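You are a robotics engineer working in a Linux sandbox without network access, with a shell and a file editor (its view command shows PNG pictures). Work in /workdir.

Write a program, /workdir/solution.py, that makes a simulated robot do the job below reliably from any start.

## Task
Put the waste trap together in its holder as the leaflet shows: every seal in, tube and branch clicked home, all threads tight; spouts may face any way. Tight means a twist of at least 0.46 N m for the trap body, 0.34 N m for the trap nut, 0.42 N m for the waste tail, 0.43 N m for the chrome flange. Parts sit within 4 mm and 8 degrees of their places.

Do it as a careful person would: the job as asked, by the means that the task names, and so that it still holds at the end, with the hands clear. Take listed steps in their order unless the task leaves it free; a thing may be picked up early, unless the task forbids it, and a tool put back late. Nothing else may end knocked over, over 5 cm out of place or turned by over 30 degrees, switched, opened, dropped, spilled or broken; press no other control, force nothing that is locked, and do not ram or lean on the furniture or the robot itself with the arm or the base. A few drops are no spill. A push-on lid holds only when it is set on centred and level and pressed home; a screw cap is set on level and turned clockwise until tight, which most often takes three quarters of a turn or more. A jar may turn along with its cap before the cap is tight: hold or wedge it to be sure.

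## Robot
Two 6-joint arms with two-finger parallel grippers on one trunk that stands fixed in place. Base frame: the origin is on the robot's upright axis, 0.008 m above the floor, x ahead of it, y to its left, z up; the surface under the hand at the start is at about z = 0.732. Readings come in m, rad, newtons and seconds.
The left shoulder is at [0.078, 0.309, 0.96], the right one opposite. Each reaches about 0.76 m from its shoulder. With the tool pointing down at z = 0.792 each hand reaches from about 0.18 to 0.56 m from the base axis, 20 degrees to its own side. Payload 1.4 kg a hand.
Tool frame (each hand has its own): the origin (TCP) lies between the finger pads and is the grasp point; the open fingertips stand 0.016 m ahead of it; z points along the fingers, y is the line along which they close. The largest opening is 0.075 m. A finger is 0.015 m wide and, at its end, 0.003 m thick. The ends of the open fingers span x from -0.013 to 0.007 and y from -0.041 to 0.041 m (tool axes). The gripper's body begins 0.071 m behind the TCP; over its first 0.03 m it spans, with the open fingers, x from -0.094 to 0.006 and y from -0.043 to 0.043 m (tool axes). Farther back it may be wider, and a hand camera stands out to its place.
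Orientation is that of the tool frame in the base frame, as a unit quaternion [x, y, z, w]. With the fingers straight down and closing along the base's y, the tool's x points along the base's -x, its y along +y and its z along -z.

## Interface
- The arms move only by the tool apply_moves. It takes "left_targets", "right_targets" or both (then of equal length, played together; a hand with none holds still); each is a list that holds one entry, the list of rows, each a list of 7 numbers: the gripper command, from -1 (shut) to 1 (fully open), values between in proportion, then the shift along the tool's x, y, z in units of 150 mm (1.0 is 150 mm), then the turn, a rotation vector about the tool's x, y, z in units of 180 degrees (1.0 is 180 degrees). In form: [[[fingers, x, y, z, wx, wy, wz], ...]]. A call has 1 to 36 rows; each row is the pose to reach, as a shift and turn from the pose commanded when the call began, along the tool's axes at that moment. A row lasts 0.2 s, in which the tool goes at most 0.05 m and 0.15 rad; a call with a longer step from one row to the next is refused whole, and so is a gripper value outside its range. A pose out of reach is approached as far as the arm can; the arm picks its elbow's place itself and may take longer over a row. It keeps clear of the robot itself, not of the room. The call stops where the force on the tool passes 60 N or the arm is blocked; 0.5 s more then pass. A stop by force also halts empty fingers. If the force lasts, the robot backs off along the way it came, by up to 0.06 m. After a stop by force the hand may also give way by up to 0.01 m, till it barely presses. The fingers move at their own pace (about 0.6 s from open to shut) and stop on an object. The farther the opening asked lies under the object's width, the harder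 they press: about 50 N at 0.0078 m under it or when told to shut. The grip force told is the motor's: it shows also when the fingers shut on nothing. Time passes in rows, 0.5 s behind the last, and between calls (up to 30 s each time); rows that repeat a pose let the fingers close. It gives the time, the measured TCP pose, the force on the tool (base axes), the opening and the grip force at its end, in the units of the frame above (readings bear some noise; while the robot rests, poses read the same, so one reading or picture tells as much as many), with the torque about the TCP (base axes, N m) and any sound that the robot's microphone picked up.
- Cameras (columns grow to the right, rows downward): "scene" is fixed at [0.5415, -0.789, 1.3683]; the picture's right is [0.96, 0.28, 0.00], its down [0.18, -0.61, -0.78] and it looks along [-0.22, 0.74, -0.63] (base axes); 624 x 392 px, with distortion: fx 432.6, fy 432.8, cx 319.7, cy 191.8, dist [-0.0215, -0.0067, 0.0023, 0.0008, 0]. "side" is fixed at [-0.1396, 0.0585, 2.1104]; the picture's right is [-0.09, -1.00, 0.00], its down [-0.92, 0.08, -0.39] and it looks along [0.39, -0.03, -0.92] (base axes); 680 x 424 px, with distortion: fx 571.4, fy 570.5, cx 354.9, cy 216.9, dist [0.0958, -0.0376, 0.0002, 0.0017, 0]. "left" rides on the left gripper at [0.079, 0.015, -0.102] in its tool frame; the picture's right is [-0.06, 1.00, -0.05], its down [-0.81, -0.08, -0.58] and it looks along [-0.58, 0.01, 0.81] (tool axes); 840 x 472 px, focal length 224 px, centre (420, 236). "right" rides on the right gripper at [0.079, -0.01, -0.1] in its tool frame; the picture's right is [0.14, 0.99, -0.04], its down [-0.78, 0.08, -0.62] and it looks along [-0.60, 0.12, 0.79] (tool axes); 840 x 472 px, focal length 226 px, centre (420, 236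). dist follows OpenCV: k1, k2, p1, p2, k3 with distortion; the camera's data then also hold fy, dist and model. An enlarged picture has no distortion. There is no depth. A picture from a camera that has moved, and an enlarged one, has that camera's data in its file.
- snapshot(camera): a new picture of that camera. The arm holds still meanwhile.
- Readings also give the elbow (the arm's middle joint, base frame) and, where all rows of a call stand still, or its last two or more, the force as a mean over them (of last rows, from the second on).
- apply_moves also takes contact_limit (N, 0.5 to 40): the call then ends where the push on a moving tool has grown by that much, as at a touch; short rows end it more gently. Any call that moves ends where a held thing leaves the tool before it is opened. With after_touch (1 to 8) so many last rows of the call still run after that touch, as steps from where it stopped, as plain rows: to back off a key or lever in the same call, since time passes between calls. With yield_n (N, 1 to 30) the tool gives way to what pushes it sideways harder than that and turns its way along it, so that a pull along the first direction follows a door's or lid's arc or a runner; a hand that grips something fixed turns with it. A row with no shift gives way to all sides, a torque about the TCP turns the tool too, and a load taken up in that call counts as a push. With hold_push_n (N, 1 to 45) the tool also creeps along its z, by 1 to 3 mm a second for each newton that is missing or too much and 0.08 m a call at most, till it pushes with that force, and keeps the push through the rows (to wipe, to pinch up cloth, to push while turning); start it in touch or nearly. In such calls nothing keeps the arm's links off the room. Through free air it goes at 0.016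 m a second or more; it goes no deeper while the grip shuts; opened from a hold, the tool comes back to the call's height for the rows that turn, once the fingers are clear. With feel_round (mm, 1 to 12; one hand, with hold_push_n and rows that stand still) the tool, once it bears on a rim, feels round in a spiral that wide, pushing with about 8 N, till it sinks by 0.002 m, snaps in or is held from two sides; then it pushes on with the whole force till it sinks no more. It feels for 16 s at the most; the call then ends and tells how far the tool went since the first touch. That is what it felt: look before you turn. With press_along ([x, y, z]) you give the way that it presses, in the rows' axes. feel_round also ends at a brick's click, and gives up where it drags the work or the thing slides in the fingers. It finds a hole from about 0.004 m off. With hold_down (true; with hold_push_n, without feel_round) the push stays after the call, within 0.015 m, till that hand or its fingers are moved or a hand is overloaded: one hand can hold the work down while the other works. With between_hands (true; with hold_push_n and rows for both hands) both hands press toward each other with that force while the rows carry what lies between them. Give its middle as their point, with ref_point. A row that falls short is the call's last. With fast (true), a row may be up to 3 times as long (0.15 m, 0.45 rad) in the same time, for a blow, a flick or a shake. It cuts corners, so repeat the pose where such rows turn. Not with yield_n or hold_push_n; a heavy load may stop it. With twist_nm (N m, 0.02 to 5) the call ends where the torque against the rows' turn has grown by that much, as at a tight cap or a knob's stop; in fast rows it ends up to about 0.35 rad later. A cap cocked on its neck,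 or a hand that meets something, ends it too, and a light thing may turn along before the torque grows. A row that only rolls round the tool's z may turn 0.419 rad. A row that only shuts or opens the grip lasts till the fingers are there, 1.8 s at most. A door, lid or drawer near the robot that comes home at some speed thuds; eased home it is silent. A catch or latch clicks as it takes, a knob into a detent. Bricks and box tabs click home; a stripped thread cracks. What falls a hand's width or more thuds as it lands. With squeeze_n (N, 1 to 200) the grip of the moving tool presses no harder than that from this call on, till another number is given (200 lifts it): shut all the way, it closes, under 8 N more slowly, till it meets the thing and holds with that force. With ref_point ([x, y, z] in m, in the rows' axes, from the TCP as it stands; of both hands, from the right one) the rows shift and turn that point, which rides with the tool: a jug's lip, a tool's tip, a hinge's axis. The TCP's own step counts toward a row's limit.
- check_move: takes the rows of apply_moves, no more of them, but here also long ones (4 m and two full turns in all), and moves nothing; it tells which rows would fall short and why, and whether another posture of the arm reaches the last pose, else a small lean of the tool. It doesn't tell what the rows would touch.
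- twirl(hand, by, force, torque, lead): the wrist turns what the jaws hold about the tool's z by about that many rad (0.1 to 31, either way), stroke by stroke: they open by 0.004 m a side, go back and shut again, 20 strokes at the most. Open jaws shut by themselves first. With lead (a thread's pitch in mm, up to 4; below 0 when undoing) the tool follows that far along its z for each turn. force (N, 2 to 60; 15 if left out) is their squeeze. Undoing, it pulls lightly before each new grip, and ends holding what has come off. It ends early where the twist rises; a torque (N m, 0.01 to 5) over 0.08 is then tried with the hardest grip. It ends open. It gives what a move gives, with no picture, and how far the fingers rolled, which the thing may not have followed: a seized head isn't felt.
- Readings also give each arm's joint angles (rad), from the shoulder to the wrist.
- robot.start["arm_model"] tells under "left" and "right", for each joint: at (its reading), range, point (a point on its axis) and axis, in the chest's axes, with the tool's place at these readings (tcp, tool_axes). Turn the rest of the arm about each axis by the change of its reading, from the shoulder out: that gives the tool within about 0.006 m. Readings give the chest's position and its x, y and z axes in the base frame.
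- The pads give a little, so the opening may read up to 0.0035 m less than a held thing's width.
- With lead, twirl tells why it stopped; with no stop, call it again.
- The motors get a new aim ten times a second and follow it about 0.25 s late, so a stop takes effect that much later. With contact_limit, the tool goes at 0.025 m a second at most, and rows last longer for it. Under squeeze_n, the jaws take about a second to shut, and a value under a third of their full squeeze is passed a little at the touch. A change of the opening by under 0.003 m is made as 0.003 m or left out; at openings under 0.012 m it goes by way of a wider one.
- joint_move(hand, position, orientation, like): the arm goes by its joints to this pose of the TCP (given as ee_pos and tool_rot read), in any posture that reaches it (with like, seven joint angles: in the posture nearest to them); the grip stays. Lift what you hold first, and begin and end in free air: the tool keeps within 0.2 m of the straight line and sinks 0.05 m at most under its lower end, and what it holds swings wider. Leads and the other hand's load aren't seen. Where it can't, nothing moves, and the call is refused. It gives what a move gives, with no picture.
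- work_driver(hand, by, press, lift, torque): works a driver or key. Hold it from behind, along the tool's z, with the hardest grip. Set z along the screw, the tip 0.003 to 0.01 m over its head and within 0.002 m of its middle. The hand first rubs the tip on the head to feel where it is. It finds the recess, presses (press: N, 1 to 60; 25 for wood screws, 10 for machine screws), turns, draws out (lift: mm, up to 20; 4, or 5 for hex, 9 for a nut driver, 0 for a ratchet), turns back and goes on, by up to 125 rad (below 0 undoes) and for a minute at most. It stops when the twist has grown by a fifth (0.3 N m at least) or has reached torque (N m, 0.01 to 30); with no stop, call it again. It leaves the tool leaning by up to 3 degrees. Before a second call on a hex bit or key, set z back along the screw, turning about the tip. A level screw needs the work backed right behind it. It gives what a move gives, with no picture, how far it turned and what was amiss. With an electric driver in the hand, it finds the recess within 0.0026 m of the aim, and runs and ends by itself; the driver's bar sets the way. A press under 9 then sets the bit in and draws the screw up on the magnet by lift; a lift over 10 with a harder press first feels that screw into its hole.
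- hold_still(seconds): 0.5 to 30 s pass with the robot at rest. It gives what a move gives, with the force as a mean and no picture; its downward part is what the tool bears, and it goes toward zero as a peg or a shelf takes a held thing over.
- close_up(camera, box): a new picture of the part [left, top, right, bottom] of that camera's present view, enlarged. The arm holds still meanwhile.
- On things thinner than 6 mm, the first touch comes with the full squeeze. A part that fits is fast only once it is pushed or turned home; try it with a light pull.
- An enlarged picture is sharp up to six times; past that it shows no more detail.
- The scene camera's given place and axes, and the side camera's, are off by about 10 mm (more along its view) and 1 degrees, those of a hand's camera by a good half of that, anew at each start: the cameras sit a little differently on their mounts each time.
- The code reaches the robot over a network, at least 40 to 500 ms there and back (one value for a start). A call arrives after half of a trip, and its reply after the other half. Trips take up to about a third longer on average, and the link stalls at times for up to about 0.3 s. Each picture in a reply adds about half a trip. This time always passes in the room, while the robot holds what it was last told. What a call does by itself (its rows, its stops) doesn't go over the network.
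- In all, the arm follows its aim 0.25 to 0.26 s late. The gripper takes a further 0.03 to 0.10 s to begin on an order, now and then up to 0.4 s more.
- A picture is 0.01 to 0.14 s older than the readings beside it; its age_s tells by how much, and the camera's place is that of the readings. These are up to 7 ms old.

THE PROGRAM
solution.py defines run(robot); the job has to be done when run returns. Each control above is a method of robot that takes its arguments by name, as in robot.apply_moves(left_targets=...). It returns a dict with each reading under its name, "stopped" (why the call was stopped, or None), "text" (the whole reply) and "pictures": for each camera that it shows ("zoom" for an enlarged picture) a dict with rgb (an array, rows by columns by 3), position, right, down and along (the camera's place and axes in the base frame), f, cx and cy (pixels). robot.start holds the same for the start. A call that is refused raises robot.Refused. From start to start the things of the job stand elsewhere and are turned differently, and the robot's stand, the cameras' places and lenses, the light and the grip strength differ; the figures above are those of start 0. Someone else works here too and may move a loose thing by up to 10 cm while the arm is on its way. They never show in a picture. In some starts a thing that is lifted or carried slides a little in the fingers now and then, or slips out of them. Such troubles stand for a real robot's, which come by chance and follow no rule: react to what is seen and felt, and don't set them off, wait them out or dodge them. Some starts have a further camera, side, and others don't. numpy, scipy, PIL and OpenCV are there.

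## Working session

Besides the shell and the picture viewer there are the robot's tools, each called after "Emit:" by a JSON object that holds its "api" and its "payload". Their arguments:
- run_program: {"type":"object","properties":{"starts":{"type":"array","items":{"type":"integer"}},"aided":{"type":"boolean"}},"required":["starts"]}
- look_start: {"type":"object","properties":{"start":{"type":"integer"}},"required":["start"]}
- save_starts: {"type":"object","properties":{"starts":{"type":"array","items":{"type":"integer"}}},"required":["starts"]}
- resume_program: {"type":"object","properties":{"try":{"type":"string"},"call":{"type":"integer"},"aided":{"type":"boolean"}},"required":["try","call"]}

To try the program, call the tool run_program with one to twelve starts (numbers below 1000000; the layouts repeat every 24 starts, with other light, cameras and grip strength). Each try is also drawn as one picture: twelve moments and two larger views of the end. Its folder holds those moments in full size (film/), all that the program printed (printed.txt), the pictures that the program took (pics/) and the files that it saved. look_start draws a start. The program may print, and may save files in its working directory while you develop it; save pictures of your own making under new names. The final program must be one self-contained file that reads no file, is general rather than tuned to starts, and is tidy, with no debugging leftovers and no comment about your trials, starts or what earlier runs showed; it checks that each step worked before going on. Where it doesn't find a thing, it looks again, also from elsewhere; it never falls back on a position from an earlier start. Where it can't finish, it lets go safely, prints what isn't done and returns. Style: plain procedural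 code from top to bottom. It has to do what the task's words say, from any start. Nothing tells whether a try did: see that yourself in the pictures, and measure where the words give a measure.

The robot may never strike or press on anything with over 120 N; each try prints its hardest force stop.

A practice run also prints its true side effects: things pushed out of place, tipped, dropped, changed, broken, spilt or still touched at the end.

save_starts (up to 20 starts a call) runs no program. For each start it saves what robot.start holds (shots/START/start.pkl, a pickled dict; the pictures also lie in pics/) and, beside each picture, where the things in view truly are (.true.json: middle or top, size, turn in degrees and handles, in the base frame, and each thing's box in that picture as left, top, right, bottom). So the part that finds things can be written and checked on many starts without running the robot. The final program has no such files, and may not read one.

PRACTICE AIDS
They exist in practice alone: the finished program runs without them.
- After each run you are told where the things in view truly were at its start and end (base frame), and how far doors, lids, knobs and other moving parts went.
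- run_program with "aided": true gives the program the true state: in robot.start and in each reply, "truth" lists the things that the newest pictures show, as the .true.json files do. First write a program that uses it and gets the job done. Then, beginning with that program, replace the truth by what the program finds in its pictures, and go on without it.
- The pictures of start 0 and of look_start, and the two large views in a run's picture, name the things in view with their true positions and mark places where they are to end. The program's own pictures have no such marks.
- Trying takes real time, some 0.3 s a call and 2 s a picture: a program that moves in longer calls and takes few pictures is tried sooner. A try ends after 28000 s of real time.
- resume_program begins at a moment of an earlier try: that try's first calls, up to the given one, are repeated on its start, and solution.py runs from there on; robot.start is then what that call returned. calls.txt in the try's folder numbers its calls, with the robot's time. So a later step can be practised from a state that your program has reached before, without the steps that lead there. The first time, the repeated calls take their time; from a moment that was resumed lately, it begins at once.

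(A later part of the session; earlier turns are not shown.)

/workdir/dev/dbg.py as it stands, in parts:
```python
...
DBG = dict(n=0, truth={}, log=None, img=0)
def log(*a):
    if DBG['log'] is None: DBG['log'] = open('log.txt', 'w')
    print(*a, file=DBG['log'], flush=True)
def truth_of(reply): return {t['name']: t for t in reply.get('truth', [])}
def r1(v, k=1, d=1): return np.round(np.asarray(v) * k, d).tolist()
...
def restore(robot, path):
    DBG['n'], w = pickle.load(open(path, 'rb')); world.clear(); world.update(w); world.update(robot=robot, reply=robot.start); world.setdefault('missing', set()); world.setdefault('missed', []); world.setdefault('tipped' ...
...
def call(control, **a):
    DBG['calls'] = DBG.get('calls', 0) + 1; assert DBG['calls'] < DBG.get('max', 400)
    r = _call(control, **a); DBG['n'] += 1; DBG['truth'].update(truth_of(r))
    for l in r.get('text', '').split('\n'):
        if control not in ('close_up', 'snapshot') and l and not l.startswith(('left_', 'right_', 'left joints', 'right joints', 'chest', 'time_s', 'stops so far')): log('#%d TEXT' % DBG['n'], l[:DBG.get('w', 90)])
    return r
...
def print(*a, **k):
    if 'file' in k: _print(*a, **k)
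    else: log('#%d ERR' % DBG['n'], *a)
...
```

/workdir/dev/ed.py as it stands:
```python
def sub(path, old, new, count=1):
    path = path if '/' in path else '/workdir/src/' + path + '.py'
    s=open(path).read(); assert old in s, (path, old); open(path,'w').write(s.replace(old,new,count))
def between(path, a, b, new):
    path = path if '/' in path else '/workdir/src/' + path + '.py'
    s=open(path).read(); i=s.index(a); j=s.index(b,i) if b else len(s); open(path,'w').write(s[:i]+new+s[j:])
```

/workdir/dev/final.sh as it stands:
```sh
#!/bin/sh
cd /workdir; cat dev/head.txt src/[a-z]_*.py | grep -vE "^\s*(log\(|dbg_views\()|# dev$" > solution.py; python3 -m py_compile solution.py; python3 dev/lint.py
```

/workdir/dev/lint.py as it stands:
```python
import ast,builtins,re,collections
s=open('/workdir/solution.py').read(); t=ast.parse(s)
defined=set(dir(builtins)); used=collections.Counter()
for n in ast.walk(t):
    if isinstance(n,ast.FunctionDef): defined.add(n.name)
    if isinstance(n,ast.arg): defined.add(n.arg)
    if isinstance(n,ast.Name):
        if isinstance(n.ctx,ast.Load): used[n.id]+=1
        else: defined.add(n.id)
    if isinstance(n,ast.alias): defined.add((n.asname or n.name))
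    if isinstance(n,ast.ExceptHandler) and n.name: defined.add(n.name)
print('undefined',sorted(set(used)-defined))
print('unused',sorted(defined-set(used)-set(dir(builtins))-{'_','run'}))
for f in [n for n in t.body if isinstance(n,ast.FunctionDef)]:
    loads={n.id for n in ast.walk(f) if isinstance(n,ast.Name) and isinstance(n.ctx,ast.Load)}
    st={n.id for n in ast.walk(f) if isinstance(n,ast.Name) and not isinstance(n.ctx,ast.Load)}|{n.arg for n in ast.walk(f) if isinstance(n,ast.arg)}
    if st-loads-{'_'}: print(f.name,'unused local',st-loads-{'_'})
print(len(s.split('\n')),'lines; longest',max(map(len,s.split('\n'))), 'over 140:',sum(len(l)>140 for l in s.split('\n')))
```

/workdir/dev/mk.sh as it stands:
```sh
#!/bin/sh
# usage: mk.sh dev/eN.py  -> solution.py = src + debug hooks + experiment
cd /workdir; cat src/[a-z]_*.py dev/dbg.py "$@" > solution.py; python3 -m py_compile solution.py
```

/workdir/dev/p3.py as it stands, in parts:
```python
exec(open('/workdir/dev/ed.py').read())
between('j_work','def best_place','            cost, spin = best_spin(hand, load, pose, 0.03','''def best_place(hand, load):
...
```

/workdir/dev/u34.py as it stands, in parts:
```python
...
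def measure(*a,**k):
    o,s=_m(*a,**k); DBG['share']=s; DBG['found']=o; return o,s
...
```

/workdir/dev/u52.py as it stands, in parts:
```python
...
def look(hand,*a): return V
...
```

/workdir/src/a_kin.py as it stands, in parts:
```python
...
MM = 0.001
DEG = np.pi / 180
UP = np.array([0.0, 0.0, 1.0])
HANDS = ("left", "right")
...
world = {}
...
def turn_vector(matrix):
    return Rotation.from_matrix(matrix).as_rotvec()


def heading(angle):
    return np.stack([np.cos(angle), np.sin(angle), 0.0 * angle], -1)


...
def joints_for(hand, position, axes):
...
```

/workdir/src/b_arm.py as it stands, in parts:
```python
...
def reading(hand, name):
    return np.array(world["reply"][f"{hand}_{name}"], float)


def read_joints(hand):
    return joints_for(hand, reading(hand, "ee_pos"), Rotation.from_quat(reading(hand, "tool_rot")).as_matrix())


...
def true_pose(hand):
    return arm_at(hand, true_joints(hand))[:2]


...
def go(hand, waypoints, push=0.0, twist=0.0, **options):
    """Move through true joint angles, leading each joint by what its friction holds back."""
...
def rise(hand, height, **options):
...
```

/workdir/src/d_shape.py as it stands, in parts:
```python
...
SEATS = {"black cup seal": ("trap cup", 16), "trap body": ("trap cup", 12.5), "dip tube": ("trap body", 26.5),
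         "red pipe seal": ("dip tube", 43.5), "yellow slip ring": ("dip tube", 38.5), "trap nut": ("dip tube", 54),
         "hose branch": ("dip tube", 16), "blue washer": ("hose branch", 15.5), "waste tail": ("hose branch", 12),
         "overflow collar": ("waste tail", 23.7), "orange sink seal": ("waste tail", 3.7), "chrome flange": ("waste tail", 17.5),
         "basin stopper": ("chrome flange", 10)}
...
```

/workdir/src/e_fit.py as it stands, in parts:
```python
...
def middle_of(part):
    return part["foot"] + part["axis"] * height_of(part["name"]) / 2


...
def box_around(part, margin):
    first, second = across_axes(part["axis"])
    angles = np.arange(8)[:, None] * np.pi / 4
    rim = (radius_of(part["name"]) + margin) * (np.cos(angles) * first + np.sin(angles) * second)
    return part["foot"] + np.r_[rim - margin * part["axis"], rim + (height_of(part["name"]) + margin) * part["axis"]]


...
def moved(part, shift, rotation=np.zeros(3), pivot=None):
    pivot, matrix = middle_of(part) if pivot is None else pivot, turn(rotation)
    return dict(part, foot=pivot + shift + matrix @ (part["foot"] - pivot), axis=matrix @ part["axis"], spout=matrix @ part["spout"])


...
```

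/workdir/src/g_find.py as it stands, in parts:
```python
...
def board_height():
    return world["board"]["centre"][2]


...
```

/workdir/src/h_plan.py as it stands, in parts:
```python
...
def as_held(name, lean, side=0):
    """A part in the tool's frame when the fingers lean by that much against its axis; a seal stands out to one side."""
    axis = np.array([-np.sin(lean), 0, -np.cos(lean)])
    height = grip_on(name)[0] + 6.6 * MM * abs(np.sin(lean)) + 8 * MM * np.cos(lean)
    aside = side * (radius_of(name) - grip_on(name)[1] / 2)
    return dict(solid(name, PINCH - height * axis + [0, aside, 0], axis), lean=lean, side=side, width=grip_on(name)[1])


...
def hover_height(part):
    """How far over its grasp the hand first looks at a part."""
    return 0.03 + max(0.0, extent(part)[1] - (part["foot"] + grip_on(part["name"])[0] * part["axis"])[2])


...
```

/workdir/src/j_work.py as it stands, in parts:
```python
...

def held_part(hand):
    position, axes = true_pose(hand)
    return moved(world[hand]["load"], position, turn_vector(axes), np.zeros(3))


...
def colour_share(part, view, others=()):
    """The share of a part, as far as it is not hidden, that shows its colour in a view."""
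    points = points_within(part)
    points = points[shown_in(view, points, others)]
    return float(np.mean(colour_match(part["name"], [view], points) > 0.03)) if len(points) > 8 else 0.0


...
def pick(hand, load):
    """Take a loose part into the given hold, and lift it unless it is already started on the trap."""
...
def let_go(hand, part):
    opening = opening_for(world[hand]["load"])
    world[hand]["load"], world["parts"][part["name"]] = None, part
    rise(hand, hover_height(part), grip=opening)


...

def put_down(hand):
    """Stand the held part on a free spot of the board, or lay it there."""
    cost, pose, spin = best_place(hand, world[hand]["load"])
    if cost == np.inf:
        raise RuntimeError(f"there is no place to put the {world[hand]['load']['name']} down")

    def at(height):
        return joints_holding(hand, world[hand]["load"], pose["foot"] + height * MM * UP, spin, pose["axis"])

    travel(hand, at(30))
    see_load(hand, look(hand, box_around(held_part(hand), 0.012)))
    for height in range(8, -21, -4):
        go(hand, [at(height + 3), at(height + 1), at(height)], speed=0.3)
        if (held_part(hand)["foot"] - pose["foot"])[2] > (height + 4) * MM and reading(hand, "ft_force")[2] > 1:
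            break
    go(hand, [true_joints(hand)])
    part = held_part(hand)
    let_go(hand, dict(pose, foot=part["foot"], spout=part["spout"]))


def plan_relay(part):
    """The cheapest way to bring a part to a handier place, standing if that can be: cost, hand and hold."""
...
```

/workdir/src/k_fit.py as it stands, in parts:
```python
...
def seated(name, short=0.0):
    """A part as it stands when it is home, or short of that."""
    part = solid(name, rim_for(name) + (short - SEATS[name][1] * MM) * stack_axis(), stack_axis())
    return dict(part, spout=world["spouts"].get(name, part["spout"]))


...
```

Emit:
{"api": "resume_program", "payload": {"try": "081_start251", "call": 506}}

```text
start 251: the program ran to its end; ended at 982 s after 5 calls; force stops 0; side effects: st collar is still touched; picture: runs/083_start251/film.png
truly, at the start (base frame, m): black cup seal middle [0.427, 0.185, 0.759], turned 82.0 degrees; red pipe seal middle [0.483, -0.167, 0.759], turned -57.0 degrees; yellow slip ring middle [0.503, 0.295, 0.759], turned -81.0 degrees; blue washer middle [0.408, 0.277, 0.759], turned -76.0 degrees; overflow collar middle [0.713, -0.212, 0.759], turned 174.0 degrees; orange sink seal middle [0.594, -0.242, 0.76], turned -82.0 degrees; basin stopper middle [0.492, 0.108, 0.762], turned -135.0 degrees; trap body middle [0.45, -0.01, 0.781], turned -29.0 degrees; dip tube middle [0.558, 0.416, 0.765], turned -141.0 degrees; trap nut middle [0.554, -0.119, 0.761], turned -151.0 degrees; hose branch middle [0.363, 0.411, 0.777], turned 12.0 degrees; waste tail middle [0.649, 0.177, 0.77], turned 77.0 degrees; chrome flange middle [0.476, -0.26, 0.763], turned 6.0 degrees; green work board middle [0.532, 0.072, 0.751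], turned -81.0 degrees; trap cup middle [0.574, 0.079, 0.775], turned -81.0 degrees
truly, at the end (base frame, m): black cup seal middle [0.574, 0.079, 0.787], turned 108.0 degrees; blue washer middle [0.574, 0.079, 0.923], turned -55.0 degrees; overflow collar middle [0.447, -0.017, 0.804], turned -161.0 degrees; orange sink seal middle [0.594, -0.242, 0.76], turned -82.0 degrees; basin stopper middle [0.492, 0.108, 0.762], turned -135.0 degrees; trap body middle [0.564, 0.085, 0.821], turned 146.0 degrees; dip tube middle [0.574, 0.079, 0.862], turned 81.0 degrees; trap nut middle [0.574, 0.079, 0.855], turned 46.0 degrees; hose branch middle [0.581, 0.07, 0.909], turned -48.0 degrees; waste tail middle [0.574, 0.079, 0.946], turned -126.0 degrees; chrome flange middle [0.476, -0.261, 0.763], turned 6.0 degrees; green work board middle [0.532, 0.072, 0.751], turned -81.0 degrees; trap cup middle [0.574, 0.079, 0.775], turned -83.0 degrees; leaflet middle [0.805, 0.194, 0.87], turned -77.0 degrees; numbered head middle [0.554, 0.665, 0.847], turned -81.0 degrees; tamper guard middle [0.554, 0.665, 0.846], turned -81.0 degrees
time_s: 977.5
left_ee_pos: [0.2204, 0.4948, 1.024]
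left_tool_rot: [-0.406, 0.905, 0.038, 0.118]
left_ft_force: [0.9, 0.8, 0.3]
left_ft_torque: [-0.02, 0.04, 0.02]
left_finger_gap: 0.0608
left_gripper_force: 0.0
left_joint angles: [-0.899, -0.12, 0.0, 1.749, 1.267, 1.531, -0.051]
left_elbow: [0.053, 0.2911, 1.2221]
right_ee_pos: [0.4438, -0.0024, 0.8186]
right_tool_rot: [-0.262, 0.883, 0.105, 0.376]
right_ft_force: [0.1, 0.0, -0.7]
right_ft_torque: [0.02, -0.03, 0.04]
right_finger_gap: 0.0728
right_gripper_force: 0.1
right_joint angles: [0.684, 0.543, 0.0, 2.0, -0.202, 1.66, 0.07]
right_elbow: [0.1808, -0.2009, 1.1861]
right joints allow a turn about the tool's z of: [1.92, -2.094]
chest position: [-0.0002, 0.0001, 0.96]
chest axes: [[1.0, 0.0, 0.0], [0.0, 1.0, 0.0], [0.0, 0.0, 1.0]]
0.0728 0.1
0.0728 0.0 elbow: [0.1808, -0.2009, 1.1861]
right joints allow a turn about the tool's z of: [1.92, -2.094]
chest position: [-0.0002, 0.0001, 0.96]
chest axes: [[1.0, 0.0, 0.0], [0.0, 1.0, 0.0], [0.0, 0.0, 1.0]]
```

```bash
cd /workdir && cp dev/solution_080.py solution.py; python3 - <<'E'
import glob,cv2,numpy as np
fs=sorted(glob.glob('/workdir/runs/083*/pics/*.png')); print(fs)
ims=[cv2.resize(cv2.imread(f),(700,393))[::-1,::-1] for f in ['/workdir/runs/081_start251/pics/547_zoom.png']+fs[-3:]]
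cv2.imwrite('/workdir/dev/a.png',np.vstack([np.hstack(ims[:2]),np.hstack(ims[2:])]))
E
```

```text
['/workdir/runs/083_start251/pics/557_right.png', '/workdir/runs/083_start251/pics/558_zoom.png', '/workdir/runs/083_start251/pics/561_right.png']
```

View /workdir/dev/a.png

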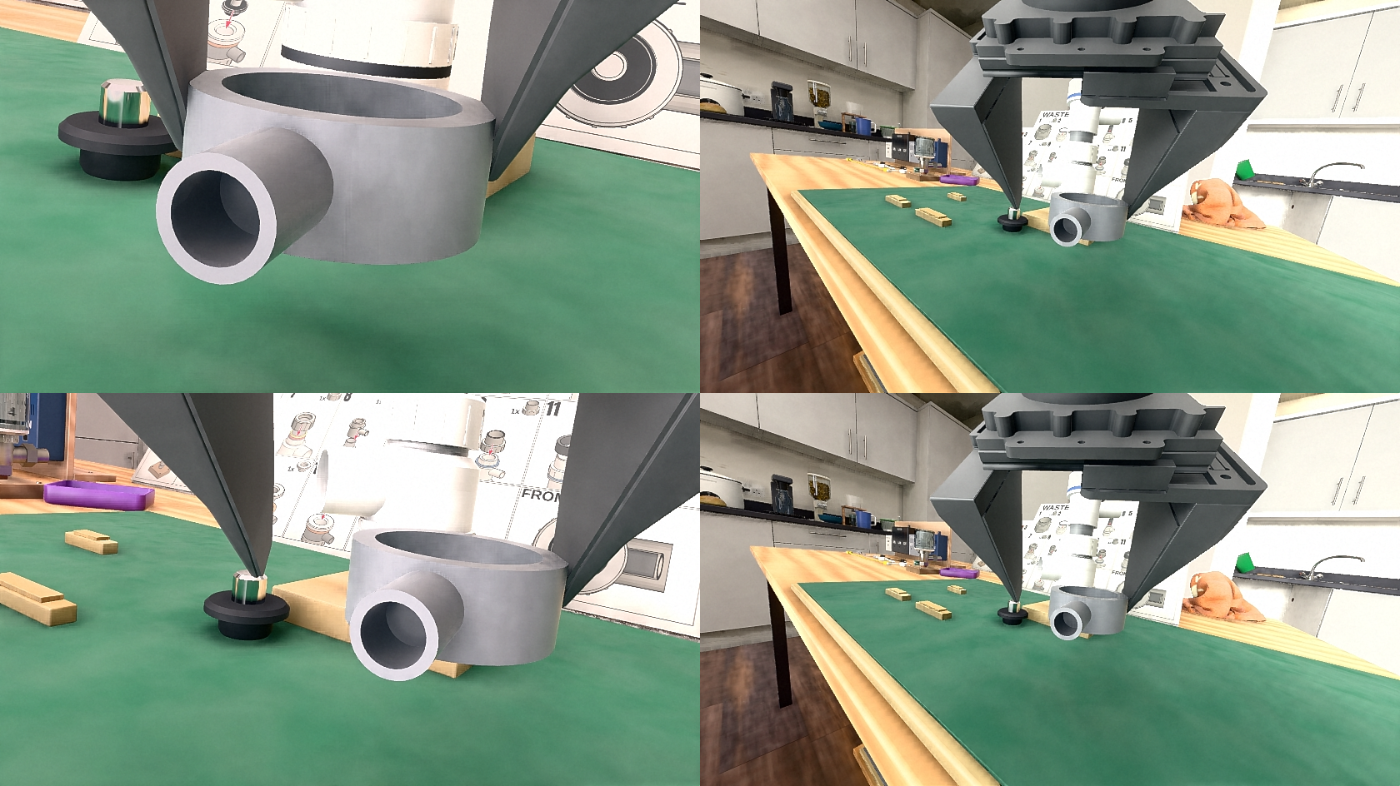

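Emit:
{"api": "save_starts", "payload": {"starts": [251]}}

```text
shots/251: start.pkl, pics/000_scene.true.json, pics/000_right.true.json, pics/000_left.true.json, pics/000_side.true.json
```

```bash
cd /workdir && timeout 400 python3 dev/u33.py 081_start251 | tail -1 | cut -c1-200; sed -n 1,40p dev/dbg.py | cut -c1-220; sed -n 140,168p src/e_fit.py; grep -n "def refine" -A14 src/e_fit.py; grep -n "def measure" -A12 src/e_fit.py
```

```text
{'chrome flange': [0.472, -0.253, 0.743], 'yellow slip ring': [0.487, 0.305, 0.751], 'trap nut': [0.546, -0.11, 0.739], 'trap cup': [0.564, 0.092, 0.739], 'blue washer': [0.394, 0.284, 0.751], 'waste 


import pickle, time, os
np.set_printoptions(precision=4, suppress=True, linewidth=170)
DBG = dict(n=0, truth={}, log=None, img=0)
def log(*a):
    if DBG['log'] is None: DBG['log'] = open('log.txt', 'w')
    print(*a, file=DBG['log'], flush=True)
def truth_of(reply): return {t['name']: t for t in reply.get('truth', [])}
def r1(v, k=1, d=1): return np.round(np.asarray(v) * k, d).tolist()
def rep(hand, tag=''):
    r = world['reply']; q = read_joints(hand); p = true_pose(hand)[0]
    if 'trap cup' in world.get('parts', {}): p = p - world['parts']['trap cup']['foot']
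    log('#%d' % DBG['n'], tag, hand[0], 'p', r1(p, 1e3), 'a-q', r1(world[hand]['aim'] - q, 1 / DEG), 'F', r[hand + '_ft_force'], 'Tz', r[hand + '_ft_torque'][2], 'g', r1(r[hand + '_finger_gap'], 1e3), r[hand + '_gripper_
def slim(): return {k: v for k, v in world.items() if k not in ('robot', 'reply', 'filled', 'within')}
def pack(v, q=None):
    v = {k: x for k, x in v.items() if k not in ('tensor', 'maps', 'cache', 'match')}
    v['rgb'] = cv2.imencode('.png', v['rgb'])[1] if q is None else cv2.imencode('.jpg', v['rgb'], [cv2.IMWRITE_JPEG_QUALITY, q, cv2.IMWRITE_JPEG_SAMPLING_FACTOR, cv2.IMWRITE_JPEG_SAMPLING_FACTOR_444])[1]
    return v
def checkpoint(tag):
    pickle.dump((DBG['n'], slim()), open('ck%d.pkl' % DBG['n'], 'wb')); log('CHECKPOINT', DBG['n'], tag)
def restore(robot, path):
    DBG['n'], w = pickle.load(open(path, 'rb')); world.clear(); world.update(w); world.update(robot=robot, reply=robot.start); world.setdefault('missing', set()); world.setdefault('missed', []); world.setdefault('tipped'
_call = call
def call(control, **a):
    DBG['calls'] = DBG.get('calls', 0) + 1; assert DBG['calls'] < DBG.get('max', 400)
    r = _call(control, **a); DBG['n'] += 1; DBG['truth'].update(truth_of(r))
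    for l in r.get('text', '').split('\n'):
        if control not in ('close_up', 'snapshot') and l and not l.startswith(('left_', 'right_', 'left joints', 'right joints', 'chest', 'time_s', 'stops so far')): log('#%d TEXT' % DBG['n'], l[:DBG.get('w', 90)])
    return r
_measure = measure
def measure(parts, view, others=(), *a, **k):
    out, share = _measure(parts, view, others, *a, **k); os.makedirs('m', exist_ok=True); DBG['img'] += 1
    pickle.dump(dict(view=pack(view, 93), before=parts, after=out, others=others, share=share, truth=dict(DBG['truth']), args=(a, k)), open('m/%03d_%d.pkl' % (DBG['n'], DBG['img']), 'wb'))
    if DBG.get('verbose', 1): log('  measure', DBG['n'], parts[-1]['name'], 'moved', r1(middle_of(out[-1]) - middle_of(parts[-1]), 1e3), 'tilt', r1(out[-1]['axis'][:2], 1 / DEG), 'share %.2f' % share)
    return out, share
def rel(name):
    T = DBG['truth']
    if name not in T or name not in SEATS or 'trap cup' not in T or SEATS[name][0] not in T: return ''
    base = SEATS[name][0]
    tensor = np.stack([(dx * dx).sum(-1), (dx * dy).sum(-1), (dy * dy).sum(-1)], -1)
    return tensor / np.float32(4 * np.median(tensor[::3, ::3, 0] + tensor[::3, ::3, 2]) + 2.0)


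def edge_strength(tensor, normals):
    x, y = normals[..., 0], normals[..., 1]
    across = tensor[..., 0] * x * x + 2 * tensor[..., 1] * x * y + tensor[..., 2] * y * y
    along = tensor[..., 0] + tensor[..., 2] - across
    return np.maximum(np.sqrt(np.maximum(across, 0)) - 1.5 * np.sqrt(np.maximum(along, 0)), 0)


def nearest_edges(view, pixels, normals, reach):
    """For each point, how many pixels along its normal the likeliest edge lies, and how clear that is."""
    if "tensor" not in view:
        view["tensor"] = edge_tensor(view["rgb"], 0.9)
    steps = np.arange(-np.ceil(reach) - 1, np.ceil(reach) + 1.5, 0.5)
    spots = np.float32(pixels[:, None] + steps[:, None] * normals[:, None])
    strength = edge_strength(cv2.remap(view["tensor"], spots, None, cv2.INTER_LINEAR), normals[:, None])
    before, here, after = strength[:, :-2], strength[:, 1:-1], strength[:, 2:]
    clear = np.where((here >= before) & (here > after), here / (here + 2), 0)
    rows, best = np.arange(len(pixels)), (clear * np.exp(-0.7 * (steps[1:-1] / reach) ** 2)).argmax(1)
    before, here, after = before[rows, best], here[rows, best], after[rows, best]
    return steps[1:-1][best] + 0.25 * np.clip((after - before) / np.maximum(2 * here - before - after, 1e-6), -1, 1), clear[rows, best]


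def pixels_per_metre(view, point):
    return view["f"] / ((point - view["place"]) @ view["axes"][:, 2])


250:def refine(parts, views, others=(), shift_spread=5 * MM, tilt_spread=0.5 * DEG, **options):
251-    """Move a rigid group of parts onto the edges in the views. Returns it and the share of its edges that were found."""
252-    pivot = middle_of(parts[-1])
253-    sightings = [(view, *group_edges(parts, view, others)) for view in views]
254-    shift, rotation, share = fit_edges(sightings, pivot, shift_spread, tilt_spread, **options)
255-    return [moved(part, shift, rotation, pivot) for part in parts], share
256-
257-
258-def measure(parts, view, others=(), sideways=8 * MM, depth=8 * MM, tilt_spread=0.5 * DEG):
259-    """Find a rigid group of parts near where it is expected in a view."""
260-    shift = rough_shift(view, *group_edges(parts, view, others, 2 * MM), sideways, depth)
261-    return refine([moved(part, shift) for part in parts], [view], others, tilt_spread=tilt_spread)
258:def measure(parts, view, others=(), sideways=8 * MM, depth=8 * MM, tilt_spread=0.5 * DEG):
259-    """Find a rigid group of parts near where it is expected in a view."""
260-    shift = rough_shift(view, *group_edges(parts, view, others, 2 * MM), sideways, depth)
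261-    return refine([moved(part, shift) for part in parts], [view], others, tilt_spread=tilt_spread)
```

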